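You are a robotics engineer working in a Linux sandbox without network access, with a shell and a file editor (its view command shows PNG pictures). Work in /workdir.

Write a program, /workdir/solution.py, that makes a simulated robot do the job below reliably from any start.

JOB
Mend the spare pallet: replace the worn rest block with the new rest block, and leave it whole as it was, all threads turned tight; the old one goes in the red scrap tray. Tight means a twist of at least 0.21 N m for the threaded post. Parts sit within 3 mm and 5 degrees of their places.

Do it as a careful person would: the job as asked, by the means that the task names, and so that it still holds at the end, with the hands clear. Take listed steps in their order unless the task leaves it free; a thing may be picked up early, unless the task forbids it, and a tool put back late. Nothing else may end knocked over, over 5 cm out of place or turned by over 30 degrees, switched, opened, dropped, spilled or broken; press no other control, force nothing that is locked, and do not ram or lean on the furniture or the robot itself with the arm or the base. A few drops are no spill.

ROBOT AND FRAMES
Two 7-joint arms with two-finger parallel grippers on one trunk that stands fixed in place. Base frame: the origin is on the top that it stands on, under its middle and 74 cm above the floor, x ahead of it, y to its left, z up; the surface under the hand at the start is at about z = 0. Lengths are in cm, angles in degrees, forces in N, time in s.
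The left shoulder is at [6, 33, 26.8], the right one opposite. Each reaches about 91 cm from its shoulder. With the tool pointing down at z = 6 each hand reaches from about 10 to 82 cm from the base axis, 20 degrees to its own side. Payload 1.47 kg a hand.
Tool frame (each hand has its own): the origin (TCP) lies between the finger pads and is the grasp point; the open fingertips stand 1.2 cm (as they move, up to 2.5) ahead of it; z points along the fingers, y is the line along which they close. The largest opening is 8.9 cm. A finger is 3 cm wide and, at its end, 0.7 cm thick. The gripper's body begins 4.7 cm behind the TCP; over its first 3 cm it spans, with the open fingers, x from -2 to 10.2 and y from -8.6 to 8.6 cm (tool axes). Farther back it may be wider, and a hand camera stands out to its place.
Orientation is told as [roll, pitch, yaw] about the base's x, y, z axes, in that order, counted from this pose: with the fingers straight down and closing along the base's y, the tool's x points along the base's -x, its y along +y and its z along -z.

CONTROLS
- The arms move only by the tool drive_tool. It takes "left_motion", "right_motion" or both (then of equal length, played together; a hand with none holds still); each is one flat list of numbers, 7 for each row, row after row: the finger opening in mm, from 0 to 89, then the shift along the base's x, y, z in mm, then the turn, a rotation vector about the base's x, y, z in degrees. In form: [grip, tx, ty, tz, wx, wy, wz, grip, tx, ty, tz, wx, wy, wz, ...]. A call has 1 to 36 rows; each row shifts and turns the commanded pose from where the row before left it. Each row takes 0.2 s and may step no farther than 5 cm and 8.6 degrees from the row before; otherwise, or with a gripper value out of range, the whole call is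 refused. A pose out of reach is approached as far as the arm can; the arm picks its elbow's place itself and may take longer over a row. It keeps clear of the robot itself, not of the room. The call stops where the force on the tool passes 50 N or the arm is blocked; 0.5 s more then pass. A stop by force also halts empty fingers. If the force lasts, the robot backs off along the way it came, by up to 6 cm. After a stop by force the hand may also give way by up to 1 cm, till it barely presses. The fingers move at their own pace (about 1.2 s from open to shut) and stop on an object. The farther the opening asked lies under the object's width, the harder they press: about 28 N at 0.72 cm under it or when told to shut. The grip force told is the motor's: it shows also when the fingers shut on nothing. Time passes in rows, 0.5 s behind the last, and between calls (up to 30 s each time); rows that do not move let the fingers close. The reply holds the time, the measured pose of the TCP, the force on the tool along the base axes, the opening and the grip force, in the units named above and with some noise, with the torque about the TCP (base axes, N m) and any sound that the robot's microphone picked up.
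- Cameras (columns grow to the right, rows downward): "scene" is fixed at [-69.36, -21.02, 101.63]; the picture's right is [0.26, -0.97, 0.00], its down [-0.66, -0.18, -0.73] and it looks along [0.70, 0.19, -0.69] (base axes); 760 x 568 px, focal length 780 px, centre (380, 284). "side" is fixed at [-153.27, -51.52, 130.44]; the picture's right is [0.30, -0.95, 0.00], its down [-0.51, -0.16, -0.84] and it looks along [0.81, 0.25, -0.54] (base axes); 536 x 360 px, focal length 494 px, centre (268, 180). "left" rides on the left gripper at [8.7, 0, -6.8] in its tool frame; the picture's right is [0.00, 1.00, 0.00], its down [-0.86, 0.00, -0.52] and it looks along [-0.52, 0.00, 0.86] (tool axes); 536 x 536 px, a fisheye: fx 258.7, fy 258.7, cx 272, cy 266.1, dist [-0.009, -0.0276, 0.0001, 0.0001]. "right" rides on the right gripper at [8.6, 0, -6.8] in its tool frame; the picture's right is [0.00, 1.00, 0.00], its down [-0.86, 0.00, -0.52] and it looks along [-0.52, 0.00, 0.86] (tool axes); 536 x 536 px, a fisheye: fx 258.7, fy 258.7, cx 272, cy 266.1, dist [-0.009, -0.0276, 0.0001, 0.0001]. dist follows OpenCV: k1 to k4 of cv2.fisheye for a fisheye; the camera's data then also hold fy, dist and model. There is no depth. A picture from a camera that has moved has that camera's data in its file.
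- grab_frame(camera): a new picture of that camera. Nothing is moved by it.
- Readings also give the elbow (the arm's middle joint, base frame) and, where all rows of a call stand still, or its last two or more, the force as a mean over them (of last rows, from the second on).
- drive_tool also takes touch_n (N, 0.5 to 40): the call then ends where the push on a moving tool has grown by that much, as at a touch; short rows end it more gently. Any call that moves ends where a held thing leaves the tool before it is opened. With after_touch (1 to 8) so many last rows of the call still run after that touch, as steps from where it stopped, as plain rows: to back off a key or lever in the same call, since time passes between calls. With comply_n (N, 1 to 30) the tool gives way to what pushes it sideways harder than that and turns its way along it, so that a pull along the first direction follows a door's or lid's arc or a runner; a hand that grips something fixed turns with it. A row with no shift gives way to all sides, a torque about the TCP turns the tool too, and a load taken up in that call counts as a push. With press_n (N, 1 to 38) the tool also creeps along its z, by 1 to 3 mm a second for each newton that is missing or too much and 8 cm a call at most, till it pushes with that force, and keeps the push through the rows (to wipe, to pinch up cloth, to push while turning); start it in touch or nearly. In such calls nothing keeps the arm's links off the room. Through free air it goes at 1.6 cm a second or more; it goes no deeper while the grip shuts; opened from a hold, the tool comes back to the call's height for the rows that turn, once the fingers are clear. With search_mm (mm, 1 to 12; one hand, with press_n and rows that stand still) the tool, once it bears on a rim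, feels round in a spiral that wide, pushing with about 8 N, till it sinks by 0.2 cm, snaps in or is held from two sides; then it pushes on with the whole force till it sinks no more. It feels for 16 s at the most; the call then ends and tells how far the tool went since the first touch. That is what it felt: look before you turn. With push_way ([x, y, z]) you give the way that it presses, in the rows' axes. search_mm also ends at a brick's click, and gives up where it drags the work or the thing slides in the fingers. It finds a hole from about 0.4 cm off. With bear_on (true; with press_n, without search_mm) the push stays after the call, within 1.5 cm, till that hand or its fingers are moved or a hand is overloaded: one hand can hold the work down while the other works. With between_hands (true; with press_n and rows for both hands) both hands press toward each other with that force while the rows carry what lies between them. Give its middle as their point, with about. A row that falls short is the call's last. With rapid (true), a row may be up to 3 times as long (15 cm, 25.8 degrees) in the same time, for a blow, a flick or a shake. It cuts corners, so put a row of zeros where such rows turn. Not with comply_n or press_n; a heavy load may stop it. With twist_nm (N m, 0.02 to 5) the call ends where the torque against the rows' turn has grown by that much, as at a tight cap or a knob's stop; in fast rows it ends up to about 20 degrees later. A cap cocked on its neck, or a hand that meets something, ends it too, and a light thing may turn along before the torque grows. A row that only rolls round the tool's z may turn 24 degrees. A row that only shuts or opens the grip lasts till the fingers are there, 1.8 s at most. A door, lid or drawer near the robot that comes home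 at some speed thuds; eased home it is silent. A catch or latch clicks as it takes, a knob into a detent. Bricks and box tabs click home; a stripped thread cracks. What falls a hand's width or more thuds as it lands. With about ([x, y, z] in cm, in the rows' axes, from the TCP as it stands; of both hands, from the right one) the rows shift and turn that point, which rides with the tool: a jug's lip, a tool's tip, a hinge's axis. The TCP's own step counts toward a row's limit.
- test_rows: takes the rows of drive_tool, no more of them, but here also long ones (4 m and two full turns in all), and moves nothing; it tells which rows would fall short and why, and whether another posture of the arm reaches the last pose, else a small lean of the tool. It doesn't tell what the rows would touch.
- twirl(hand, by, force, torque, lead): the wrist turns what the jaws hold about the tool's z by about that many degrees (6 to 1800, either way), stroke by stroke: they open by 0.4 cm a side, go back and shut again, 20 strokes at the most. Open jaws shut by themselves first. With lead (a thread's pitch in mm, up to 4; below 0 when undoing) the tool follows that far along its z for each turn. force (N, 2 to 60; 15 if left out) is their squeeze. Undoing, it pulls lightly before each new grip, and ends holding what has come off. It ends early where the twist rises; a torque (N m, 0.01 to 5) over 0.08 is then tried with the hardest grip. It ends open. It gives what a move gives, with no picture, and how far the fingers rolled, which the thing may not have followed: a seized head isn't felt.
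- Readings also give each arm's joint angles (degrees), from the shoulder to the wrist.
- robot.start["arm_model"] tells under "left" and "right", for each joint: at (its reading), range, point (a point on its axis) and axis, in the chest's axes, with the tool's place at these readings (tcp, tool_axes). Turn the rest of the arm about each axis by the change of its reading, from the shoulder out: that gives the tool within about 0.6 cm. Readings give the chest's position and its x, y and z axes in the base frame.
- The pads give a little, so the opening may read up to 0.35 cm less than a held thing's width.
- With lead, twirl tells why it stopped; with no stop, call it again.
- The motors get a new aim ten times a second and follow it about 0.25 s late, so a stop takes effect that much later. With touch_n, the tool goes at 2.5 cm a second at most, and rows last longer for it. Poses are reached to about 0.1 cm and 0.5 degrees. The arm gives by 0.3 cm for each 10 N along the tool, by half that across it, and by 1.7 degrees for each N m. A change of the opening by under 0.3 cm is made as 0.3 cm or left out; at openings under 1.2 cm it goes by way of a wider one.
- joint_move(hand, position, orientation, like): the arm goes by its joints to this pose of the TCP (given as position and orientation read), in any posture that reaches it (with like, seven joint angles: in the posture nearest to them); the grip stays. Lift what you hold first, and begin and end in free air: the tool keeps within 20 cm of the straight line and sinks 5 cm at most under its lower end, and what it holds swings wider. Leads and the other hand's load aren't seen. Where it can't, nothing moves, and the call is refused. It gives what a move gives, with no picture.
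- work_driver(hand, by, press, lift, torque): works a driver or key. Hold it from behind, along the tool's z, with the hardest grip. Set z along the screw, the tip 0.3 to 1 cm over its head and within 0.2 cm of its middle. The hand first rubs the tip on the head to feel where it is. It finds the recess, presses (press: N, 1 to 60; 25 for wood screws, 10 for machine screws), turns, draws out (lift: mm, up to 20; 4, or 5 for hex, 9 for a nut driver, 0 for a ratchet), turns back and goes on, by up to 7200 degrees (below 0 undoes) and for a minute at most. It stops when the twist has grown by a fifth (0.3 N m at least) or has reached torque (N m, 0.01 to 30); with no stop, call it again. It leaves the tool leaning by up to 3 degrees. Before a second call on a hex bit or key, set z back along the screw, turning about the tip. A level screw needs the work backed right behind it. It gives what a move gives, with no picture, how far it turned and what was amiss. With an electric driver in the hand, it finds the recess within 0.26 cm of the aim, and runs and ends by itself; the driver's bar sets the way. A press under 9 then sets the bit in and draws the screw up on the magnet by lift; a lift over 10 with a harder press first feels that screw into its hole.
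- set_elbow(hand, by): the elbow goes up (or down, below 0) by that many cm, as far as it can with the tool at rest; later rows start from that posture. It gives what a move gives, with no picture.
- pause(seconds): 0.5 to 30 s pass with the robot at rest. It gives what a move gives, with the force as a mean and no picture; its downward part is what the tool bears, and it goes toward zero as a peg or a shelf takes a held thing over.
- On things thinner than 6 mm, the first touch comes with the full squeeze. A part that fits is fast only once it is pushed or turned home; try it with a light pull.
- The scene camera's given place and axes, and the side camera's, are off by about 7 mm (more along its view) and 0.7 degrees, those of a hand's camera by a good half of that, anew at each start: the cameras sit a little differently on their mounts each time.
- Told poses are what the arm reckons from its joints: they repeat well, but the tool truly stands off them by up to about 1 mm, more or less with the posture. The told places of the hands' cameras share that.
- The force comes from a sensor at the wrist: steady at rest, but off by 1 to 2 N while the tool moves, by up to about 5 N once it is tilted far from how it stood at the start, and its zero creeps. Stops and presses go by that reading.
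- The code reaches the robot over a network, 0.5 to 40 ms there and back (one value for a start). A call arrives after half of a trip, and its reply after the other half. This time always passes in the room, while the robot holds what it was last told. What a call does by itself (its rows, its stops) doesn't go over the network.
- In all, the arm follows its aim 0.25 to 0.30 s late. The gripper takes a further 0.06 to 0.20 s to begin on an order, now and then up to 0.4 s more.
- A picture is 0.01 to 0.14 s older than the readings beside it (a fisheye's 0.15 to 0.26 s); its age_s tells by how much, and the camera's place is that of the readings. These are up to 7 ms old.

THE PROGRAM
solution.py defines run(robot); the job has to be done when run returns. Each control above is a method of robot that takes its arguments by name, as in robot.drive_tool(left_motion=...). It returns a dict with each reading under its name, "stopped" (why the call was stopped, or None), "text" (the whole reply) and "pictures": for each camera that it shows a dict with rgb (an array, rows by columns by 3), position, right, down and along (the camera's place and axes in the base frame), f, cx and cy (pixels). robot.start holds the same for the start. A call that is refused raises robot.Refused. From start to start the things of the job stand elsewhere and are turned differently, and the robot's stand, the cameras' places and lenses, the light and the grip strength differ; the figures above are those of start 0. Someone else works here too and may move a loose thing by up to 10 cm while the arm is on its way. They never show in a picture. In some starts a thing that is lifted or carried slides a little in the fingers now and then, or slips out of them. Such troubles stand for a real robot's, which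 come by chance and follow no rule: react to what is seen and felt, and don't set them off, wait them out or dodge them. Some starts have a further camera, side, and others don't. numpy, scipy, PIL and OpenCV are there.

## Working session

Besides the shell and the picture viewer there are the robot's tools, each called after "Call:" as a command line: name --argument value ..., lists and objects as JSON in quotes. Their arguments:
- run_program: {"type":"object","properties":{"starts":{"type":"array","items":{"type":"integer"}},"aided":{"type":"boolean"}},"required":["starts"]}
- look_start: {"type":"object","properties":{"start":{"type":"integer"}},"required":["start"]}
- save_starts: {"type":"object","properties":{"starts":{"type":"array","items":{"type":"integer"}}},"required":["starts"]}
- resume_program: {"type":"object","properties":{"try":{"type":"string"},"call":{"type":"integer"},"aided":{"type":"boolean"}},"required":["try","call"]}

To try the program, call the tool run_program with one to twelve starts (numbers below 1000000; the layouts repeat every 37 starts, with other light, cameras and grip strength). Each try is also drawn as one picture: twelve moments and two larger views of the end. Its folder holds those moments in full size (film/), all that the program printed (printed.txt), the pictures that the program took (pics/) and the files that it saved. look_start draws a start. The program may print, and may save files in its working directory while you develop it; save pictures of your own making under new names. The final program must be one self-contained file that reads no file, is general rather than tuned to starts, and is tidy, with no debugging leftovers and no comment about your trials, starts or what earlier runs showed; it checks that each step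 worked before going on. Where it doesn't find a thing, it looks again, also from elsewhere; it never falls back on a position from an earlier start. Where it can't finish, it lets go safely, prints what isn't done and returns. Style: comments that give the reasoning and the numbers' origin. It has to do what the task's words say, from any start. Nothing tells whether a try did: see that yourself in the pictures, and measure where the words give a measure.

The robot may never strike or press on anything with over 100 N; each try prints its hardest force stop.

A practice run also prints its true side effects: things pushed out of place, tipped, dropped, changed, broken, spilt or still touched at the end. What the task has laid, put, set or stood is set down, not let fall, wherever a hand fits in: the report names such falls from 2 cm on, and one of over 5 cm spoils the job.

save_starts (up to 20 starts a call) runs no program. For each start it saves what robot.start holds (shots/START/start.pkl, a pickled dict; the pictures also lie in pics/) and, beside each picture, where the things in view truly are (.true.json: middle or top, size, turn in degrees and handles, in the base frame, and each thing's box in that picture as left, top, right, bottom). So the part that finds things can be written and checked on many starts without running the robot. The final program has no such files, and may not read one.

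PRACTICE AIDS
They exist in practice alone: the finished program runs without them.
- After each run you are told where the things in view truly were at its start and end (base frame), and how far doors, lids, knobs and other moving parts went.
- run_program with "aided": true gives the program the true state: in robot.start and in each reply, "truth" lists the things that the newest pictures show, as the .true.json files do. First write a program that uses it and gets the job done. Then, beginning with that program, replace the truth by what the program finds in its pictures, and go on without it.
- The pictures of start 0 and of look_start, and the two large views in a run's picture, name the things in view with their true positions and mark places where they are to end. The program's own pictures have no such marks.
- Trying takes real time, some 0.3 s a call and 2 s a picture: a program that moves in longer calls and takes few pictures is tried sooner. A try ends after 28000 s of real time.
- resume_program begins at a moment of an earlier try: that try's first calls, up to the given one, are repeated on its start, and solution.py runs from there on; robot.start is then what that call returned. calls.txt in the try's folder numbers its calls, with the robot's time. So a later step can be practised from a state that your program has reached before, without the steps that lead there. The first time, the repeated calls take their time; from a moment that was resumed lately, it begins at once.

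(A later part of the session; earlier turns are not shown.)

```bash
cd /workdir; cat > tab.py <<'E'
import json,pickle,glob
for i in range(37):
    s=pickle.load(open(f'shots/{i}/start.pkl','rb'))
    th={}
    for f in glob.glob(f'shots/{i}/pics/*.true.json'):
        for t in json.load(open(f))['things']:
            th[(t['name'],tuple(t.get('centre',t.get('top'))))]=t
    print(i,list(s['pictures']),s['left_position'],s['right_position'],s['left_orientation'],s['right_orientation'],s['chest position'], [round(x,1) for x in s['pictures']['scene']['position']])
    for k,t in sorted(th.items()): print('    ',k,t['size'],t['yaw'],t.get('foot_top_z'))
E
python3 tab.py
```

```text
0 ['scene', 'right', 'left', 'side'] [36.9, 47.86, 35.89] [32.7, -32.95, 35.68] [0.0, 0.0, 0.0] [0.0, 0.0, 0.0] [-0.01, -0.0, 26.81] [np.float64(-69.4), np.float64(-21.0), np.float64(101.6)]
     ('keeper plate', (27.0, 22.5, 4.1)) [16.0, 5.4, 1.0] -135.0 [3.6, 4.6]
     ('new rest block', (3.9, 13.3, 3.3)) [7.2, 5.2, 6.6] -126.0 [0.0, 6.6]
     ('post stand', (41.9, 44.0, 1.5)) [6.0, 13.0, 3.0] -171.0 [0.0, 3.0]
     ('red scrap tray', (12.1, -10.8, 0.4)) [14.4, 12.4] -119.0 None
     ('threaded post', (22.8, 18.2, 11.5)) [3.0, 3.0, 13.7] -135.0 [4.7, 18.4]
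     ('threaded post', (31.3, 26.7, 11.5)) [3.0, 3.0, 13.7] -135.0 [4.7, 18.4]
     ('worn rest block', (27.0, 22.5, 5.7)) [7.2, 5.2, 6.6] -135.0 [2.4, 9.0]
1 ['scene', 'right', 'left', 'side'] [30.24, 44.07, 38.7] [32.7, -33.0, 35.75] [0.2, -0.1, -0.1] [0.0, -0.1, 0.0] [-0.01, -0.01, 26.81] [np.float64(55.8), np.float64(103.8), np.float64(110.9)]
     ('keeper plate', (27.0, 29.6, 4.1)) [16.0, 5.4, 1.0] -135.0 [3.6, 4.6]
     ('new rest block', (10.3, 16.8, 3.3)) [7.2, 5.2, 6.6] 101.0 [0.0, 6.6]
     ('post stand', (42.4, 43.8, 1.5)) [6.0, 13.0, 3.0] -138.0 [0.0, 3.0]
     ('red scrap tray', (18.4, -3.4, 0.4)) [14.4, 12.4] -115.0 None
     ('spare pallet', (30.7, 25.8, 3.0)) [30.0, 18.5, 6.0] -135.0 [0.0, 6.0]
     ('threaded post', (22.8, 25.3, 11.5)) [3.0, 3.0, 13.7] -135.0 [4.7, 18.4]
     ('threaded post', (31.3, 33.8, 11.5)) [3.0, 3.0, 13.7] -135.0 [4.7, 18.4]
     ('worn rest block', (27.0, 29.6, 5.7)) [7.2, 5.2, 6.6] -135.0 [2.4, 9.0]
2 ['scene', 'right', 'left', 'side'] [36.39, 37.67, 32.89] [32.66, -33.01, 35.69] [0.0, 0.0, 0.0] [0.0, 0.0, 0.0] [0.01, -0.01, 26.8] [np.float64(67.2), np.float64(80.7), np.float64(73.2)]
     ('keeper plate', (27.0, 22.5, 4.1)) [16.0, 5.4, 1.0] -135.0 [3.6, 4.6]
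     ('new rest block', (1.7, 11.8, 3.3)) [7.2, 5.2, 6.6] 100.0 [0.0, 6.6]
     ('post stand', (37.3, 44.5, 1.5)) [6.0, 13.0, 3.0] -166.0 [0.0, 3.0]
     ('red scrap tray', (16.0, -8.1, 0.4)) [14.4, 12.4] -106.0 None
     ('spare pallet', (30.7, 18.8, 3.0)) [30.0, 18.5, 6.0] -135.0 [0.0, 6.0]
     ('threaded post', (22.8, 18.2, 11.5)) [3.0, 3.0, 13.7] -135.0 [4.7, 18.4]
     ('threaded post', (31.3, 26.7, 11.5)) [3.0, 3.0, 13.7] -135.0 [4.7, 18.4]
     ('worn rest block', (27.0, 22.5, 5.7)) [7.2, 5.2, 6.6] -135.0 [2.4, 9.0]
3 ['scene', 'right', 'left', 'side'] [43.27, 45.07, 30.08] [42.2, -23.73, 30.06] [0.0, 0.0, 0.0] [0.0, 0.0, 0.1] [0.0, -0.0, 26.81] [np.float64(29.4), np.float64(154.0), np.float64(102.3)]
     ('keeper plate', (27.0, 29.6, 4.1)) [16.0, 5.4, 1.0] -135.0 [3.6, 4.6]
     ('leaflet', (60.7, 4.9, 13.3)) [42.0, 19.3, 26.5] -135.0 [0.0, 26.5]
     ('new rest block', (12.5, 11.2, 3.3)) [7.2, 5.2, 6.6] 59.0 [0.0, 6.6]
     ('post stand', (44.7, 45.8, 1.5)) [6.0, 13.0, 3.0] -115.0 [0.0, 3.0]
     ('red scrap tray', (16.8, -5.9, 0.4)) [14.4, 12.4] -138.0 None
     ('scrap tray', (16.8, -5.9, 2.5)) [15.0, 13.0, 5.0] -138.0 [0.0, 5.0]
     ('spare pallet', (30.7, 25.8, 3.0)) [30.0, 18.5, 6.0] -135.0 [0.0, 6.0]
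     ('threaded post', (22.8, 25.3, 11.5)) [3.0, 3.0, 13.7] -135.0 [4.7, 18.4]
     ('threaded post', (31.3, 33.8, 11.5)) [3.0, 3.0, 13.7] -135.0 [4.7, 18.4]
     ('worn rest block', (27.0, 29.6, 5.7)) [7.2, 5.2, 6.6] -135.0 [2.4, 9.0]
4 ['scene', 'right', 'left', 'side'] [35.26, 53.52, 35.28] [32.69, -32.99, 35.68] [0.0, 0.1, 0.0] [0.1, 0.0, 0.0] [0.01, 0.0, 26.8] [np.float64(-111.1), np.float64(-49.7), np.float64(100.9)]
     ('keeper plate', (27.0, 22.5, 4.1)) [16.0, 5.4, 1.0] -135.0 [3.6, 4.6]
     ('new rest block', (9.6, 21.2, 3.3)) [7.2, 5.2, 6.6] -133.0 [0.0, 6.6]
     ('post stand', (45.6, 42.4, 1.5)) [6.0, 13.0, 3.0] -109.0 [0.0, 3.0]
     ('red scrap tray', (13.0, -11.8, 0.4)) [14.4, 12.4] -165.0 None
     ('scrap tray', (13.0, -11.8, 2.5)) [15.0, 13.0, 5.0] -165.0 [0.0, 5.0]
     ('threaded post', (22.8, 18.2, 11.5)) [3.0, 3.0, 13.7] -135.0 [4.7, 18.4]
     ('threaded post', (31.3, 26.7, 11.5)) [3.0, 3.0, 13.7] -135.0 [4.7, 18.4]
     ('worn rest block', (27.0, 22.5, 5.7)) [7.2, 5.2, 6.6] -135.0 [2.4, 9.0]
5 ['scene', 'right', 'left', 'side'] [46.22, -2.17, 28.88] [36.36, -52.75, 37.92] [0.0, 0.0, 0.0] [0.0, 0.0, 0.0] [-0.0, -0.01, 26.8] [np.float64(65.6), np.float64(-81.2), np.float64(89.1)]
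     ('keeper plate', (27.0, -22.5, 4.1)) [16.0, 5.4, 1.0] -45.0 [3.6, 4.6]
     ('leaflet', (59.7, 2.0, 13.3)) [42.0, 19.3, 26.5] -45.0 [0.0, 26.5]
     ('new rest block', (28.9, -39.8, 3.3)) [7.2, 5.2, 6.6] -77.0 [0.0, 6.6]
     ('post stand', (13.3, -5.6, 1.5)) [6.0, 13.0, 3.0] -51.0 [0.0, 3.0]
     ('red scrap tray', (53.6, -39.4, 0.4)) [14.4, 12.4] -62.0 None
     ('scrap tray', (53.6, -39.4, 2.5)) [15.0, 13.0, 5.0] -62.0 [0.0, 5.0]
     ('spare pallet', (30.7, -18.8, 3.0)) [30.0, 18.5, 6.0] -45.0 [0.0, 6.0]
     ('threaded post', (22.8, -18.2, 11.5)) [3.0, 3.0, 13.7] -45.0 [4.7, 18.4]
     ('threaded post', (31.3, -26.7, 11.5)) [3.0, 3.0, 13.7] -45.0 [4.7, 18.4]
     ('worn rest block', (27.0, -22.5, 5.7)) [7.2, 5.2, 6.6] -45.0 [2.4, 9.0]
6 ['scene', 'right', 'left', 'side'] [38.89, 50.89, 30.03] [53.44, -20.9, 30.05] [0.0, 0.1, 0.0] [0.0, 0.0, 0.0] [0.0, -0.03, 26.81] [np.float64(-91.5), np.float64(-43.9), np.float64(114.9)]
     ('keeper plate', (27.0, 22.5, 4.1)) [16.0, 5.4, 1.0] -135.0 [3.6, 4.6]
     ('leaflet', (51.5, 2.2, 13.3)) [42.0, 19.3, 26.5] -121.0 [0.0, 26.5]
     ('new rest block', (11.6, 20.7, 3.3)) [7.2, 5.2, 6.6] 130.0 [0.0, 6.6]
     ('post stand', (49.7, 37.5, 1.5)) [6.0, 13.0, 3.0] -163.0 [0.0, 3.0]
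     ('red scrap tray', (12.9, -8.7, 0.4)) [14.4, 12.4] -153.0 None
     ('spare pallet', (30.7, 18.8, 3.0)) [30.0, 18.5, 6.0] -135.0 [0.0, 6.0]
     ('threaded post', (22.8, 18.2, 11.5)) [3.0, 3.0, 13.7] -135.0 [4.7, 18.4]
     ('threaded post', (31.3, 26.7, 11.5)) [3.0, 3.0, 13.7] -135.0 [4.7, 18.4]
     ('worn rest block', (27.0, 22.5, 5.7)) [7.2, 5.2, 6.6] -135.0 [2.4, 9.0]
7 ['scene', 'right', 'left', 'side'] [39.0, -3.55, 28.3] [42.49, -44.09, 37.14] [0.0, 0.0, 0.0] [-0.2, -0.1, 0.0] [0.0, -0.0, 26.82] [np.float64(40.0), np.float64(-98.6), np.float64(87.0)]
     ('keeper plate', (27.0, -29.6, 4.1)) [16.0, 5.4, 1.0] -45.0 [3.6, 4.6]
     ('leaflet', (49.0, -3.8, 13.3)) [42.0, 19.3, 26.5] -49.0 [0.0, 26.5]
     ('new rest block', (27.2, -50.9, 3.3)) [7.2, 5.2, 6.6] 143.0 [0.0, 6.6]
     ('post stand', (13.7, -12.9, 1.5)) [6.0, 13.0, 3.0] -42.0 [0.0, 3.0]
     ('red scrap tray', (51.7, -44.5, 0.4)) [14.4, 12.4] -11.0 None
     ('scrap tray', (51.7, -44.5, 2.5)) [15.0, 13.0, 5.0] -11.0 [0.0, 5.0]
     ('spare pallet', (30.7, -25.8, 3.0)) [30.0, 18.5, 6.0] -45.0 [0.0, 6.0]
     ('threaded post', (22.8, -25.3, 11.5)) [3.0, 3.0, 13.7] -45.0 [4.7, 18.4]
     ('threaded post', (31.3, -33.8, 11.5)) [3.0, 3.0, 13.7] -45.0 [4.7, 18.4]
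     ('worn rest block', (27.0, -29.6, 5.7)) [7.2, 5.2, 6.6] -45.0 [2.4, 9.0]
8 ['scene', 'right', 'left', 'side'] [38.93, -4.57, 30.96] [34.53, -39.11, 33.88] [-0.1, -0.1, 0.1] [0.1, 0.1, 0.0] [0.0, 0.0, 26.79] [np.float64(68.5), np.float64(-135.0), np.float64(88.2)]
     ('keeper plate', (27.0, -29.6, 4.1)) [16.0, 5.4, 1.0] -45.0 [3.6, 4.6]
     ('leaflet', (45.4, -7.1, 13.3)) [42.0, 19.3, 26.5] -47.0 [0.0, 26.5]
     ('new rest block', (27.6, -50.8, 3.3)) [7.2, 5.2, 6.6] 81.0 [0.0, 6.6]
     ('post stand', (9.8, -12.5, 1.5)) [6.0, 13.0, 3.0] -62.0 [0.0, 3.0]
     ('red scrap tray', (57.8, -42.7, 0.4)) [14.4, 12.4] -24.0 None
     ('scrap tray', (57.8, -42.7, 2.5)) [15.0, 13.0, 5.0] -24.0 [0.0, 5.0]
     ('spare pallet', (30.7, -25.8, 3.0)) [30.0, 18.5, 6.0] -45.0 [0.0, 6.0]
     ('threaded post', (22.8, -25.3, 11.5)) [3.0, 3.0, 13.7] -45.0 [4.7, 18.4]
     ('threaded post', (31.3, -33.8, 11.5)) [3.0, 3.0, 13.7] -45.0 [4.7, 18.4]
     ('worn rest block', (27.0, -29.6, 5.7)) [7.2, 5.2, 6.6] -45.0 [2.4, 9.0]
9 ['scene', 'right', 'left', 'side'] [30.72, 43.71, 38.09] [32.72, -32.93, 35.69] [0.0, 0.0, 0.0] [-0.1, 0.0, 0.0] [-0.02, 0.01, 26.81] [np.float64(9.5), np.float64(129.7), np.float64(82.3)]
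     ('keeper plate', (27.0, 29.6, 4.1)) [16.0, 5.4, 1.0] -135.0 [3.6, 4.6]
     ('new rest block', (0.5, 16.1, 3.3)) [7.2, 5.2, 6.6] -3.0 [0.0, 6.6]
     ('post stand', (44.1, 45.2, 1.5)) [6.0, 13.0, 3.0] -98.0 [0.0, 3.0]
     ('red scrap tray', (16.2, -4.8, 0.4)) [14.4, 12.4] -147.0 None
     ('spare pallet', (30.7, 25.8, 3.0)) [30.0, 18.5, 6.0] -135.0 [0.0, 6.0]
     ('threaded post', (22.8, 25.3, 11.5)) [3.0, 3.0, 13.7] -135.0 [4.7, 18.4]
     ('threaded post', (31.3, 33.8, 11.5)) [3.0, 3.0, 13.7] -135.0 [4.7, 18.4]
     ('worn rest block', (27.0, 29.6, 5.7)) [7.2, 5.2, 6.6] -135.0 [2.4, 9.0]
10 ['scene', 'right', 'left', 'side'] [46.27, -0.62, 35.92] [36.05, -48.55, 38.49] [0.0, 0.0, 0.0] [0.0, 0.0, 0.0] [-0.0, -0.01, 26.8] [np.float64(62.1), np.float64(-86.9), np.float64(79.8)]
     ('keeper plate', (27.0, -22.5, 4.1)) [16.0, 5.4, 1.0] -45.0 [3.6, 4.6]
     ('leaflet', (58.7, -3.6, 13.3)) [42.0, 19.3, 26.5] -40.0 [0.0, 26.5]
     ('new rest block', (33.3, -47.0, 3.3)) [7.2, 5.2, 6.6] 52.0 [0.0, 6.6]
     ('red scrap tray', (51.5, -34.6, 0.4)) [14.4, 12.4] -65.0 None
     ('scrap tray', (51.5, -34.6, 2.5)) [15.0, 13.0, 5.0] -65.0 [0.0, 5.0]
     ('spare pallet', (30.7, -18.8, 3.0)) [30.0, 18.5, 6.0] -45.0 [0.0, 6.0]
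     ('threaded post', (22.8, -18.2, 11.5)) [3.0, 3.0, 13.7] -45.0 [4.7, 18.4]
     ('threaded post', (31.3, -26.7, 11.5)) [3.0, 3.0, 13.7] -45.0 [4.7, 18.4]
     ('worn rest block', (27.0, -22.5, 5.7)) [7.2, 5.2, 6.6] -45.0 [2.4, 9.0]
11 ['scene', 'right', 'left', 'side'] [34.88, 53.8, 37.08] [32.71, -33.02, 35.7] [0.0, 0.0, 0.0] [0.0, 0.0, 0.0] [-0.0, -0.02, 26.79] [np.float64(5.1), np.float64(-52.9), np.float64(81.7)]
     ('keeper plate', (27.0, 29.6, 4.1)) [16.0, 5.4, 1.0] -135.0 [3.6, 4.6]
     ('new rest block', (13.5, 12.6, 3.3)) [7.2, 5.2, 6.6] 92.0 [0.0, 6.6]
     ('post stand', (47.4, 41.2, 1.5)) [6.0, 13.0, 3.0] -116.0 [0.0, 3.0]
     ('red scrap tray', (21.7, -6.7, 0.4)) [14.4, 12.4] -123.0 None
     ('scrap tray', (21.7, -6.7, 2.5)) [15.0, 13.0, 5.0] -123.0 [0.0, 5.0]
     ('threaded post', (22.8, 25.3, 11.5)) [3.0, 3.0, 13.7] -135.0 [4.7, 18.4]
     ('threaded post', (31.3, 33.8, 11.5)) [3.0, 3.0, 13.7] -135.0 [4.7, 18.4]
     ('worn rest block', (27.0, 29.6, 5.7)) [7.2, 5.2, 6.6] -135.0 [2.4, 9.0]
12 ['scene', 'right', 'left', 'side'] [38.59, 41.15, 31.95] [32.68, -33.01, 35.68] [0.0, 0.0, 0.1] [0.0, 0.0, 0.0] [-0.01, -0.01, 26.81] [np.float64(-11.6), np.float64(-71.8), np.float64(109.6)]
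     ('keeper plate', (27.0, 29.6, 4.1)) [16.0, 5.4, 1.0] -135.0 [3.6, 4.6]
     ('leaflet', (52.9, 14.1, 13.3)) [42.0, 19.3, 26.5] -144.0 [0.0, 26.5]
     ('new rest block', (7.9, 19.1, 3.3)) [7.2, 5.2, 6.6] -44.0 [0.0, 6.6]
     ('post stand', (40.2, 51.0, 1.5)) [6.0, 13.0, 3.0] -122.0 [0.0, 3.0]
     ('red scrap tray', (15.9, 5.1, 0.4)) [14.4, 12.4] -127.0 None
     ('spare pallet', (30.7, 25.8, 3.0)) [30.0, 18.5, 6.0] -135.0 [0.0, 6.0]
     ('threaded post', (22.8, 25.3, 11.5)) [3.0, 3.0, 13.7] -135.0 [4.7, 18.4]
     ('threaded post', (31.3, 33.8, 11.5)) [3.0, 3.0, 13.7] -135.0 [4.7, 18.4]
     ('worn rest block', (27.0, 29.6, 5.7)) [7.2, 5.2, 6.6] -135.0 [2.4, 9.0]
13 ['scene', 'right', 'left', 'side'] [46.12, -3.44, 25.61] [39.1, -50.23, 34.33] [0.0, 0.0, -0.1] [0.0, 0.1, 0.1] [-0.01, 0.0, 26.79] [np.float64(92.2), np.float64(-56.7), np.float64(87.2)]
     ('keeper plate', (27.0, -29.6, 4.1)) [16.0, 5.4, 1.0] -45.0 [3.6, 4.6]
     ('leaflet', (53.1, 0.4, 13.3)) [42.0, 19.3, 26.5] -42.0 [0.0, 26.5]
     ('new rest block', (36.9, -50.3, 3.3)) [7.2, 5.2, 6.6] -36.0 [0.0, 6.6]
     ('red scrap tray', (59.1, -46.5, 0.4)) [14.4, 12.4] -21.0 None
     ('scrap tray', (59.1, -46.5, 2.5)) [15.0, 13.0, 5.0] -21.0 [0.0, 5.0]
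     ('spare pallet', (30.7, -25.8, 3.0)) [30.0, 18.5, 6.0] -45.0 [0.0, 6.0]
     ('threaded post', (22.8, -25.3, 11.5)) [3.0, 3.0, 13.7] -45.0 [4.7, 18.4]
     ('threaded post', (31.3, -33.8, 11.5)) [3.0, 3.0, 13.7] -45.0 [4.7, 18.4]
     ('worn rest block', (27.0, -29.6, 5.7)) [7.2, 5.2, 6.6] -45.0 [2.4, 9.0]
14 ['scene', 'right', 'left', 'side'] [38.61, -6.53, 29.8] [33.66, -38.86, 36.03] [0.0, 0.0, 0.0] [0.0, 0.0, 0.0] [-0.0, 0.01, 26.79] [np.float64(54.9), np.float64(-89.4), np.float64(85.2)]
     ('keeper plate', (27.0, -29.6, 4.1)) [16.0, 5.4, 1.0] -45.0 [3.6, 4.6]
     ('leaflet', (45.3, 1.0, 13.3)) [42.0, 19.3, 26.5] -25.0 [0.0, 26.5]
     ('new rest block', (23.0, -41.1, 3.3)) [7.2, 5.2, 6.6] 41.0 [0.0, 6.6]
     ('post stand', (8.5, -13.7, 1.5)) [6.0, 13.0, 3.0] -80.0 [0.0, 3.0]
     ('red scrap tray', (56.2, -45.8, 0.4)) [14.4, 12.4] -77.0 None
     ('scrap tray', (56.2, -45.8, 2.5)) [15.0, 13.0, 5.0] -77.0 [0.0, 5.0]
     ('spare pallet', (30.7, -25.8, 3.0)) [30.0, 18.5, 6.0] -45.0 [0.0, 6.0]
     ('threaded post', (22.8, -25.3, 11.5)) [3.0, 3.0, 13.7] -45.0 [4.7, 18.4]
     ('threaded post', (31.3, -33.8, 11.5)) [3.0, 3.0, 13.7] -45.0 [4.7, 18.4]
     ('worn rest block', (27.0, -29.6, 5.7)) [7.2, 5.2, 6.6] -45.0 [2.4, 9.0]
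15 ['scene', 'right', 'left', 'side'] [36.69, 54.9, 35.12] [32.77, -32.99, 35.75] [0.0, 0.0, 0.0] [0.0, -0.1, -0.1] [-0.02, 0.01, 26.81] [np.float64(-29.0), np.float64(3.7), np.float64(90.6)]
     ('keeper plate', (27.0, 22.5, 4.1)) [16.0, 5.4, 1.0] -135.0 [3.6, 4.6]
     ('leaflet', (51.0, -4.3, 13.3)) [42.0, 19.3, 26.5] -139.0 [0.0, 26.5]
     ('new rest block', (11.0, 4.5, 3.3)) [7.2, 5.2, 6.6] 48.0 [0.0, 6.6]
     ('red scrap tray', (14.7, -11.5, 0.4)) [14.4, 12.4] -137.0 None
     ('scrap tray', (14.7, -11.5, 2.5)) [15.0, 13.0, 5.0] -137.0 [0.0, 5.0]
     ('threaded post', (22.8, 18.2, 11.5)) [3.0, 3.0, 13.7] -135.0 [4.7, 18.4]
     ('threaded post', (31.3, 26.7, 11.5)) [3.0, 3.0, 13.7] -135.0 [4.7, 18.4]
     ('worn rest block', (27.0, 22.5, 5.7)) [7.2, 5.2, 6.6] -135.0 [2.4, 9.0]
16 ['scene', 'right', 'left', 'side'] [38.94, -3.96, 32.01] [36.17, -40.0, 38.21] [-0.1, -0.1, 0.0] [0.0, 0.0, 0.0] [0.01, -0.02, 26.79] [np.float64(41.7), np.float64(-101.5), np.float64(80.3)]
     ('keeper plate', (27.0, -29.6, 4.1)) [16.0, 5.4, 1.0] -45.0 [3.6, 4.6]
     ('leaflet', (45.1, -7.0, 13.3)) [42.0, 19.3, 26.5] -47.0 [0.0, 26.5]
     ('new rest block', (25.2, -41.3, 3.3)) [7.2, 5.2, 6.6] 127.0 [0.0, 6.6]
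     ('post stand', (12.4, -5.5, 1.5)) [6.0, 13.0, 3.0] -65.0 [0.0, 3.0]
     ('red scrap tray', (53.3, -52.1, 0.4)) [14.4, 12.4] -56.0 None
     ('scrap tray', (53.3, -52.1, 2.5)) [15.0, 13.0, 5.0] -56.0 [0.0, 5.0]
     ('spare pallet', (30.7, -25.8, 3.0)) [30.0, 18.5, 6.0] -45.0 [0.0, 6.0]
     ('threaded post', (22.8, -25.3, 11.5)) [3.0, 3.0, 13.7] -45.0 [4.7, 18.4]
     ('threaded post', (31.3, -33.8, 11.5)) [3.0, 3.0, 13.7] -45.0 [4.7, 18.4]
     ('worn rest block', (27.0, -29.6, 5.7)) [7.2, 5.2, 6.6] -45.0 [2.4, 9.0]
17 ['scene', 'right', 'left', 'side'] [36.95, 52.37, 30.48] [32.68, -33.0, 30.51] [0.0, 0.0, -0.1] [0.0, 0.0, 0.0] [0.02, 0.01, 26.81] [np.float64(26.1), np.float64(94.6), np.float64(71.3)]
     ('keeper plate', (27.0, 29.6, 4.1)) [16.0, 5.4, 1.0] -135.0 [3.6, 4.6]
     ('new rest block', (7.9, 12.4, 3.3)) [7.2, 5.2, 6.6] 85.0 [0.0, 6.6]
< truncated lines 173-193 >
...    ('post stand', (20.6, -5.2, 1.5)) [6.0, 13.0, 3.0] -52.0 [0.0, 3.0]
     ('red scrap tray', (54.4, -48.3, 0.4)) [14.4, 12.4] -45.0 None
     ('scrap tray', (54.4, -48.3, 2.5)) [15.0, 13.0, 5.0] -45.0 [0.0, 5.0]
     ('spare pallet', (30.7, -25.8, 3.0)) [30.0, 18.5, 6.0] -45.0 [0.0, 6.0]
     ('threaded post', (22.8, -25.3, 11.5)) [3.0, 3.0, 13.7] -45.0 [4.7, 18.4]
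     ('threaded post', (31.3, -33.8, 11.5)) [3.0, 3.0, 13.7] -45.0 [4.7, 18.4]
     ('worn rest block', (27.0, -29.6, 5.7)) [7.2, 5.2, 6.6] -45.0 [2.4, 9.0]
20 ['scene', 'right', 'left', 'side'] [46.23, -2.1, 32.95] [40.11, -48.46, 28.09] [0.0, 0.0, 0.0] [0.2, 0.1, -0.2] [0.01, -0.0, 26.79] [np.float64(91.5), np.float64(-86.4), np.float64(64.0)]
     ('keeper plate', (27.0, -29.6, 4.1)) [16.0, 5.4, 1.0] -45.0 [3.6, 4.6]
     ('leaflet', (45.4, -1.3, 13.3)) [42.0, 19.3, 26.5] -28.0 [0.0, 26.5]
     ('new rest block', (21.9, -47.7, 3.3)) [7.2, 5.2, 6.6] -143.0 [0.0, 6.6]
     ('red scrap tray', (60.4, -40.9, 0.4)) [14.4, 12.4] -82.0 None
     ('scrap tray', (60.4, -40.9, 2.5)) [15.0, 13.0, 5.0] -82.0 [0.0, 5.0]
     ('spare pallet', (30.7, -25.8, 3.0)) [30.0, 18.5, 6.0] -45.0 [0.0, 6.0]
     ('threaded post', (22.8, -25.3, 11.5)) [3.0, 3.0, 13.7] -45.0 [4.7, 18.4]
     ('threaded post', (31.3, -33.8, 11.5)) [3.0, 3.0, 13.7] -45.0 [4.7, 18.4]
     ('worn rest block', (27.0, -29.6, 5.7)) [7.2, 5.2, 6.6] -45.0 [2.4, 9.0]
21 ['scene', 'right', 'left', 'side'] [32.26, 46.48, 37.96] [32.71, -33.02, 35.7] [0.0, 0.0, 0.0] [0.0, 0.0, 0.0] [-0.0, 0.01, 26.82] [np.float64(68.7), np.float64(79.5), np.float64(72.8)]
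     ('keeper plate', (27.0, 29.6, 4.1)) [16.0, 5.4, 1.0] -135.0 [3.6, 4.6]
     ('new rest block', (1.6, 11.4, 3.3)) [7.2, 5.2, 6.6] -48.0 [0.0, 6.6]
     ('post stand', (52.0, 37.3, 1.5)) [6.0, 13.0, 3.0] -109.0 [0.0, 3.0]
     ('red scrap tray', (13.8, 6.0, 0.4)) [14.4, 12.4] -137.0 None
     ('spare pallet', (30.7, 25.8, 3.0)) [30.0, 18.5, 6.0] -135.0 [0.0, 6.0]
     ('threaded post', (22.8, 25.3, 11.5)) [3.0, 3.0, 13.7] -135.0 [4.7, 18.4]
     ('threaded post', (31.3, 33.8, 11.5)) [3.0, 3.0, 13.7] -135.0 [4.7, 18.4]
     ('worn rest block', (27.0, 29.6, 5.7)) [7.2, 5.2, 6.6] -135.0 [2.4, 9.0]
22 ['scene', 'right', 'left', 'side'] [36.24, 53.57, 30.36] [42.2, -23.76, 30.43] [-0.1, 0.0, 0.1] [0.0, 0.0, 0.0] [0.0, -0.01, 26.81] [np.float64(-7.6), np.float64(-29.0), np.float64(85.7)]
     ('keeper plate', (27.0, 29.6, 4.1)) [16.0, 5.4, 1.0] -135.0 [3.6, 4.6]
     ('new rest block', (9.0, 14.6, 3.3)) [7.2, 5.2, 6.6] -37.0 [0.0, 6.6]
     ('post stand', (42.6, 49.3, 1.5)) [6.0, 13.0, 3.0] -150.0 [0.0, 3.0]
     ('red scrap tray', (22.1, -2.2, 0.4)) [14.4, 12.4] -153.0 None
     ('scrap tray', (22.1, -2.2, 2.5)) [15.0, 13.0, 5.0] -153.0 [0.0, 5.0]
     ('spare pallet', (30.7, 25.8, 3.0)) [30.0, 18.5, 6.0] -135.0 [0.0, 6.0]
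     ('threaded post', (22.8, 25.3, 11.5)) [3.0, 3.0, 13.7] -135.0 [4.7, 18.4]
     ('threaded post', (31.3, 33.8, 11.5)) [3.0, 3.0, 13.7] -135.0 [4.7, 18.4]
     ('worn rest block', (27.0, 29.6, 5.7)) [7.2, 5.2, 6.6] -135.0 [2.4, 9.0]
23 ['scene', 'right', 'left', 'side'] [32.4, 48.87, 38.65] [31.86, 3.57, 37.15] [0.0, 0.0, 0.0] [0.0, 0.0, 0.0] [0.0, -0.0, 26.81] [np.float64(-54.0), np.float64(4.3), np.float64(67.6)]
     ('keeper plate', (19.9, 15.4, 4.1)) [16.0, 5.4, 1.0] -135.0 [3.6, 4.6]
     ('leaflet', (48.8, -13.0, 13.3)) [42.0, 19.3, 26.5] -128.0 [0.0, 26.5]
     ('new rest block', (3.9, 17.4, 3.3)) [7.2, 5.2, 6.6] 94.0 [0.0, 6.6]
     ('post stand', (38.0, 32.7, 1.5)) [6.0, 13.0, 3.0] -119.0 [0.0, 3.0]
     ('red scrap tray', (7.4, -14.5, 0.4)) [14.4, 12.4] -138.0 None
     ('spare pallet', (23.7, 11.7, 3.0)) [30.0, 18.5, 6.0] -135.0 [0.0, 6.0]
     ('threaded post', (15.7, 11.2, 11.5)) [3.0, 3.0, 13.7] -135.0 [4.7, 18.4]
     ('threaded post', (24.2, 19.7, 11.5)) [3.0, 3.0, 13.7] -135.0 [4.7, 18.4]
     ('worn rest block', (19.9, 15.4, 5.7)) [7.2, 5.2, 6.6] -135.0 [2.4, 9.0]
24 ['scene', 'right', 'left', 'side'] [31.84, -3.72, 38.63] [38.71, -51.05, 30.32] [0.0, 0.0, 0.1] [0.0, 0.0, 0.0] [0.02, -0.0, 26.81] [np.float64(50.8), np.float64(-132.2), np.float64(107.4)]
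     ('keeper plate', (27.0, -29.6, 4.1)) [16.0, 5.4, 1.0] -45.0 [3.6, 4.6]
     ('leaflet', (55.0, -0.3, 13.3)) [42.0, 19.3, 26.5] -51.0 [0.0, 26.5]
     ('new rest block', (27.2, -51.3, 3.3)) [7.2, 5.2, 6.6] 23.0 [0.0, 6.6]
     ('post stand', (12.8, -10.4, 1.5)) [6.0, 13.0, 3.0] -28.0 [0.0, 3.0]
     ('red scrap tray', (59.4, -42.8, 0.4)) [14.4, 12.4] -37.0 None
     ('scrap tray', (59.4, -42.8, 2.5)) [15.0, 13.0, 5.0] -37.0 [0.0, 5.0]
     ('spare pallet', (30.7, -25.8, 3.0)) [30.0, 18.5, 6.0] -45.0 [0.0, 6.0]
     ('threaded post', (22.8, -25.3, 11.5)) [3.0, 3.0, 13.7] -45.0 [4.7, 18.4]
     ('threaded post', (31.3, -33.8, 11.5)) [3.0, 3.0, 13.7] -45.0 [4.7, 18.4]
     ('worn rest block', (27.0, -29.6, 5.7)) [7.2, 5.2, 6.6] -45.0 [2.4, 9.0]
25 ['scene', 'right', 'left', 'side'] [33.82, 45.73, 35.29] [32.67, -33.0, 35.73] [0.0, 0.0, 0.0] [0.1, -0.1, 0.0] [-0.01, 0.0, 26.79] [np.float64(-19.5), np.float64(-14.3), np.float64(98.6)]
     ('keeper plate', (27.0, 29.6, 4.1)) [16.0, 5.4, 1.0] -135.0 [3.6, 4.6]
     ('new rest block', (3.7, 14.0, 3.3)) [7.2, 5.2, 6.6] 16.0 [0.0, 6.6]
     ('post stand', (42.4, 48.8, 1.5)) [6.0, 13.0, 3.0] -101.0 [0.0, 3.0]
     ('red scrap tray', (18.2, 0.6, 0.4)) [14.4, 12.4] -131.0 None
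     ('spare pallet', (30.7, 25.8, 3.0)) [30.0, 18.5, 6.0] -135.0 [0.0, 6.0]
     ('threaded post', (22.8, 25.3, 11.5)) [3.0, 3.0, 13.7] -135.0 [4.7, 18.4]
     ('threaded post', (31.3, 33.8, 11.5)) [3.0, 3.0, 13.7] -135.0 [4.7, 18.4]
     ('worn rest block', (27.0, 29.6, 5.7)) [7.2, 5.2, 6.6] -135.0 [2.4, 9.0]
26 ['scene', 'right', 'left', 'side'] [42.68, 50.64, 30.81] [32.7, -33.0, 35.69] [0.0, 0.0, 0.1] [0.0, 0.0, 0.0] [0.0, 0.01, 26.81] [np.float64(7.7), np.float64(-37.9), np.float64(95.8)]
     ('keeper plate', (27.0, 29.6, 4.1)) [16.0, 5.4, 1.0] -135.0 [3.6, 4.6]
     ('new rest block', (9.3, 9.4, 3.3)) [7.2, 5.2, 6.6] 1.0 [0.0, 6.6]
     ('post stand', (49.3, 46.7, 1.5)) [6.0, 13.0, 3.0] -105.0 [0.0, 3.0]
     ('red scrap tray', (15.8, -5.8, 0.4)) [14.4, 12.4] -160.0 None
     ('spare pallet', (30.7, 25.8, 3.0)) [30.0, 18.5, 6.0] -135.0 [0.0, 6.0]
     ('threaded post', (22.8, 25.3, 11.5)) [3.0, 3.0, 13.7] -135.0 [4.7, 18.4]
     ('threaded post', (31.3, 33.8, 11.5)) [3.0, 3.0, 13.7] -135.0 [4.7, 18.4]
     ('worn rest block', (27.0, 29.6, 5.7)) [7.2, 5.2, 6.6] -135.0 [2.4, 9.0]
27 ['scene', 'right', 'left', 'side'] [39.02, -3.3, 29.29] [37.23, -52.19, 33.07] [0.0, 0.0, 0.1] [0.0, 0.0, 0.0] [0.0, 0.01, 26.81] [np.float64(66.5), np.float64(-105.4), np.float64(63.8)]
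     ('keeper plate', (27.0, -29.6, 4.1)) [16.0, 5.4, 1.0] -45.0 [3.6, 4.6]
     ('leaflet', (43.9, -5.0, 13.3)) [42.0, 19.3, 26.5] -44.0 [0.0, 26.5]
     ('new rest block', (37.7, -54.5, 3.3)) [7.2, 5.2, 6.6] -160.0 [0.0, 6.6]
     ('post stand', (7.3, -12.5, 1.5)) [6.0, 13.0, 3.0] -55.0 [0.0, 3.0]
     ('red scrap tray', (54.6, -49.9, 0.4)) [14.4, 12.4] -39.0 None
     ('scrap tray', (54.6, -49.9, 2.5)) [15.0, 13.0, 5.0] -39.0 [0.0, 5.0]
     ('spare pallet', (30.7, -25.8, 3.0)) [30.0, 18.5, 6.0] -45.0 [0.0, 6.0]
     ('threaded post', (22.8, -25.3, 11.5)) [3.0, 3.0, 13.7] -45.0 [4.7, 18.4]
     ('threaded post', (31.3, -33.8, 11.5)) [3.0, 3.0, 13.7] -45.0 [4.7, 18.4]
     ('worn rest block', (27.0, -29.6, 5.7)) [7.2, 5.2, 6.6] -45.0 [2.4, 9.0]
28 ['scene', 'right', 'left', 'side'] [45.55, -8.33, 28.16] [39.43, -47.06, 37.13] [0.0, -0.1, 0.0] [0.0, -0.1, 0.1] [0.0, 0.01, 26.8] [np.float64(66.0), np.float64(-102.2), np.float64(64.0)]
     ('keeper plate', (27.0, -29.6, 4.1)) [16.0, 5.4, 1.0] -45.0 [3.6, 4.6]
     ('leaflet', (58.7, -7.2, 13.3)) [42.0, 19.3, 26.5] -30.0 [0.0, 26.5]
     ('new rest block', (35.4, -50.7, 3.3)) [7.2, 5.2, 6.6] 42.0 [0.0, 6.6]
     ('red scrap tray', (52.1, -45.2, 0.4)) [14.4, 12.4] -46.0 None
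     ('scrap tray', (52.1, -45.2, 2.5)) [15.0, 13.0, 5.0] -46.0 [0.0, 5.0]
     ('spare pallet', (30.7, -25.8, 3.0)) [30.0, 18.5, 6.0] -45.0 [0.0, 6.0]
     ('threaded post', (22.8, -25.3, 11.5)) [3.0, 3.0, 13.7] -45.0 [4.7, 18.4]
     ('threaded post', (31.3, -33.8, 11.5)) [3.0, 3.0, 13.7] -45.0 [4.7, 18.4]
     ('worn rest block', (27.0, -29.6, 5.7)) [7.2, 5.2, 6.6] -45.0 [2.4, 9.0]
29 ['scene', 'right', 'left', 'side'] [41.01, 52.59, 35.32] [32.73, -32.95, 35.74] [0.0, 0.0, 0.1] [0.1, -0.1, 0.1] [0.01, 0.01, 26.81] [np.float64(-56.8), np.float64(11.4), np.float64(67.2)]
     ('keeper plate', (27.0, 22.5, 4.1)) [16.0, 5.4, 1.0] -135.0 [3.6, 4.6]
     ('leaflet', (50.0, -2.8, 13.3)) [42.0, 19.3, 26.5] -135.0 [0.0, 26.5]
     ('new rest block', (5.6, 14.9, 3.3)) [7.2, 5.2, 6.6] -106.0 [0.0, 6.6]
     ('post stand', (53.1, 32.0, 1.5)) [6.0, 13.0, 3.0] -117.0 [0.0, 3.0]
     ('red scrap tray', (15.1, -7.4, 0.4)) [14.4, 12.4] -103.0 None
     ('threaded post', (22.8, 18.2, 11.5)) [3.0, 3.0, 13.7] -135.0 [4.7, 18.4]
     ('threaded post', (31.3, 26.7, 11.5)) [3.0, 3.0, 13.7] -135.0 [4.7, 18.4]
     ('worn rest block', (27.0, 22.5, 5.7)) [7.2, 5.2, 6.6] -135.0 [2.4, 9.0]
30 ['scene', 'right', 'left', 'side'] [45.59, -7.89, 28.64] [34.4, -50.6, 38.61] [0.0, 0.0, 0.0] [0.0, 0.0, 0.0] [-0.01, -0.01, 26.79] [np.float64(88.7), np.float64(-158.6), np.float64(118.9)]
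     ('keeper plate', (27.0, -29.6, 4.1)) [16.0, 5.4, 1.0] -45.0 [3.6, 4.6]
     ('leaflet', (52.1, -1.7, 13.3)) [42.0, 19.3, 26.5] -43.0 [0.0, 26.5]
     ('new rest block', (29.5, -48.6, 3.3)) [7.2, 5.2, 6.6] -11.0 [0.0, 6.6]
     ('red scrap tray', (51.0, -48.6, 0.4)) [14.4, 12.4] -75.0 None
     ('scrap tray', (51.0, -48.6, 2.5)) [15.0, 13.0, 5.0] -75.0 [0.0, 5.0]
     ('spare pallet', (30.7, -25.8, 3.0)) [30.0, 18.5, 6.0] -45.0 [0.0, 6.0]
     ('threaded post', (22.8, -25.3, 11.5)) [3.0, 3.0, 13.7] -45.0 [4.7, 18.4]
     ('threaded post', (31.3, -33.8, 11.5)) [3.0, 3.0, 13.7] -45.0 [4.7, 18.4]
     ('worn rest block', (27.0, -29.6, 5.7)) [7.2, 5.2, 6.6] -45.0 [2.4, 9.0]
31 ['scene', 'right', 'left', 'side'] [44.51, 46.44, 36.17] [32.69, -33.01, 35.7] [0.0, 0.0, 0.0] [0.0, 0.0, 0.0] [-0.01, -0.01, 26.8] [np.float64(55.3), np.float64(86.9), np.float64(76.1)]
     ('keeper plate', (23.5, 26.0, 4.1)) [16.0, 5.4, 1.0] -135.0 [3.6, 4.6]
     ('new rest block', (9.8, 9.7, 3.3)) [7.2, 5.2, 6.6] 164.0 [0.0, 6.6]
     ('post stand', (32.7, 49.0, 1.5)) [6.0, 13.0, 3.0] -126.0 [0.0, 3.0]
     ('red scrap tray', (15.7, -6.4, 0.4)) [14.4, 12.4] -148.0 None
     ('threaded post', (19.2, 21.8, 11.5)) [3.0, 3.0, 13.7] -135.0 [4.7, 18.4]
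     ('threaded post', (27.7, 30.3, 11.5)) [3.0, 3.0, 13.7] -135.0 [4.7, 18.4]
     ('worn rest block', (23.5, 26.0, 5.7)) [7.2, 5.2, 6.6] -135.0 [2.4, 9.0]
32 ['scene', 'right', 'left', 'side'] [38.57, -6.72, 30.0] [40.72, -46.77, 34.65] [0.0, 0.0, 0.0] [0.0, 0.0, 0.0] [0.0, 0.0, 26.8] [np.float64(87.6), np.float64(-45.1), np.float64(83.3)]
     ('keeper plate', (27.0, -29.6, 4.1)) [16.0, 5.4, 1.0] -45.0 [3.6, 4.6]
     ('leaflet', (44.5, -1.6, 13.3)) [42.0, 19.3, 26.5] -29.0 [0.0, 26.5]
     ('new rest block', (24.5, -49.2, 3.3)) [7.2, 5.2, 6.6] -105.0 [0.0, 6.6]
     ('post stand', (12.1, -13.8, 1.5)) [6.0, 13.0, 3.0] -27.0 [0.0, 3.0]
     ('red scrap tray', (60.0, -40.1, 0.4)) [14.4, 12.4] -62.0 None
     ('scrap tray', (60.0, -40.1, 2.5)) [15.0, 13.0, 5.0] -62.0 [0.0, 5.0]
     ('spare pallet', (30.7, -25.8, 3.0)) [30.0, 18.5, 6.0] -45.0 [0.0, 6.0]
     ('threaded post', (22.8, -25.3, 11.5)) [3.0, 3.0, 13.7] -45.0 [4.7, 18.4]
     ('threaded post', (31.3, -33.8, 11.5)) [3.0, 3.0, 13.7] -45.0 [4.7, 18.4]
     ('worn rest block', (27.0, -29.6, 5.7)) [7.2, 5.2, 6.6] -45.0 [2.4, 9.0]
33 ['scene', 'right', 'left', 'side'] [36.23, 43.65, 34.89] [32.71, -32.98, 35.73] [0.0, 0.0, 0.0] [0.1, 0.0, -0.1] [-0.01, -0.01, 26.8] [np.float64(76.0), np.float64(114.9), np.float64(97.8)]
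     ('keeper plate', (27.0, 29.6, 4.1)) [16.0, 5.4, 1.0] -135.0 [3.6, 4.6]
     ('new rest block', (5.1, 12.3, 3.3)) [7.2, 5.2, 6.6] 163.0 [0.0, 6.6]
     ('post stand', (50.3, 45.2, 1.5)) [6.0, 13.0, 3.0] -157.0 [0.0, 3.0]
     ('red scrap tray', (17.9, -2.8, 0.4)) [14.4, 12.4] -122.0 None
     ('spare pallet', (30.7, 25.8, 3.0)) [30.0, 18.5, 6.0] -135.0 [0.0, 6.0]
     ('threaded post', (22.8, 25.3, 11.5)) [3.0, 3.0, 13.7] -135.0 [4.7, 18.4]
     ('threaded post', (31.3, 33.8, 11.5)) [3.0, 3.0, 13.7] -135.0 [4.7, 18.4]
     ('worn rest block', (27.0, 29.6, 5.7)) [7.2, 5.2, 6.6] -135.0 [2.4, 9.0]
34 ['scene', 'right', 'left', 'side'] [36.95, 52.34, 33.62] [38.44, 7.67, 33.57] [0.0, 0.0, -0.1] [0.0, 0.0, -0.1] [-0.01, -0.0, 26.81] [np.float64(-17.4), np.float64(-17.0), np.float64(77.4)]
     ('keeper plate', (23.2, 25.0, 4.1)) [16.0, 5.4, 1.0] -90.0 [3.6, 4.6]
     ('leaflet', (51.5, 37.2, 13.3)) [42.0, 19.3, 26.5] -96.0 [0.0, 26.5]
     ('new rest block', (21.0, 2.9, 3.3)) [7.2, 5.2, 6.6] -168.0 [0.0, 6.6]
     ('post stand', (18.5, 46.8, 1.5)) [6.0, 13.0, 3.0] -83.0 [0.0, 3.0]
     ('red scrap tray', (50.0, 1.7, 0.4)) [14.4, 12.4] -60.0 None
     ('scrap tray', (50.0, 1.7, 2.5)) [15.0, 13.0, 5.0] -60.0 [0.0, 5.0]
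     ('spare pallet', (28.5, 25.0, 3.0)) [30.0, 18.5, 6.0] -90.0 [0.0, 6.0]
     ('threaded post', (23.2, 19.0, 11.5)) [3.0, 3.0, 13.7] -90.0 [4.7, 18.4]
     ('threaded post', (23.2, 31.0, 11.5)) [3.0, 3.0, 13.7] -90.0 [4.7, 18.4]
     ('worn rest block', (23.2, 25.0, 5.7)) [7.2, 5.2, 6.6] -90.0 [2.4, 9.0]
35 ['scene', 'right', 'left', 'side'] [39.01, -3.47, 30.35] [35.14, -48.5, 33.34] [-0.1, 0.0, 0.0] [0.1, 0.0, 0.0] [-0.01, -0.01, 26.8] [np.float64(59.2), np.float64(-174.4), np.float64(104.3)]
     ('keeper plate', (27.0, -29.6, 4.1)) [16.0, 5.4, 1.0] -45.0 [3.6, 4.6]
     ('leaflet', (55.2, -6.9, 13.3)) [42.0, 19.3, 26.5] -40.0 [0.0, 26.5]
     ('new rest block', (29.1, -47.4, 3.3)) [7.2, 5.2, 6.6] -58.0 [0.0, 6.6]
     ('post stand', (12.9, -8.4, 1.5)) [6.0, 13.0, 3.0] -73.0 [0.0, 3.0]
     ('red scrap tray', (50.1, -44.1, 0.4)) [14.4, 12.4] -21.0 None
     ('scrap tray', (50.1, -44.1, 2.5)) [15.0, 13.0, 5.0] -21.0 [0.0, 5.0]
     ('spare pallet', (30.7, -25.8, 3.0)) [30.0, 18.5, 6.0] -45.0 [0.0, 6.0]
     ('threaded post', (22.8, -25.3, 11.5)) [3.0, 3.0, 13.7] -45.0 [4.7, 18.4]
     ('threaded post', (31.3, -33.8, 11.5)) [3.0, 3.0, 13.7] -45.0 [4.7, 18.4]
     ('worn rest block', (27.0, -29.6, 5.7)) [7.2, 5.2, 6.6] -45.0 [2.4, 9.0]
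36 ['scene', 'right', 'left', 'side'] [37.99, 53.15, 38.52] [32.71, -33.01, 35.7] [0.0, 0.1, 0.0] [0.0, 0.0, 0.0] [0.01, -0.01, 26.81] [np.float64(69.4), np.float64(75.0), np.float64(75.6)]
     ('keeper plate', (27.0, 22.5, 4.1)) [16.0, 5.4, 1.0] -135.0 [3.6, 4.6]
     ('new rest block', (11.0, 8.9, 3.3)) [7.2, 5.2, 6.6] -113.0 [0.0, 6.6]
     ('red scrap tray', (13.7, -9.7, 0.4)) [14.4, 12.4] -142.0 None
     ('threaded post', (22.8, 18.2, 11.5)) [3.0, 3.0, 13.7] -135.0 [4.7, 18.4]
     ('threaded post', (31.3, 26.7, 11.5)) [3.0, 3.0, 13.7] -135.0 [4.7, 18.4]
     ('worn rest block', (27.0, 22.5, 5.7)) [7.2, 5.2, 6.6] -135.0 [2.4, 9.0]
```

```bash
cd /workdir; mkdir -p v; cat > mont.py <<'E'
import sys,pickle,numpy as np,cv2
def mont(ims,cols,out,scale=1):
    h=max(i.shape[0] for i in ims);w=max(i.shape[1] for i in ims)
    rows=(len(ims)+cols-1)//cols
    M=np.zeros((rows*h,cols*w,3),np.uint8)
    for k,i in enumerate(ims):
        r,c=divmod(k,cols);M[r*h:r*h+i.shape[0],c*w:c*w+i.shape[1]]=i
    if scale!=1:M=cv2.resize(M,None,fx=scale,fy=scale,interpolation=cv2.INTER_AREA if scale<1 else cv2.INTER_CUBIC)
    cv2.imwrite(out,M[...,::-1])
if __name__=='__main__':
    cam=sys.argv[1];out=sys.argv[2];cols=int(sys.argv[3])
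    ims=[]
    for i in sys.argv[4:]:
        s=pickle.load(open(f'shots/{i}/start.pkl','rb'))
        im=s['pictures'][cam]['rgb'].copy()
        cv2.putText(im,i,(5,25),0,0.9,(255,255,0),2);ims.append(im)
    mont(ims,cols,out)
E
python3 mont.py scene v/a.png 2 1 2 5 7; python3 mont.py scene v/b.png 2 8 23 34 12
```

```text
(no output)
```

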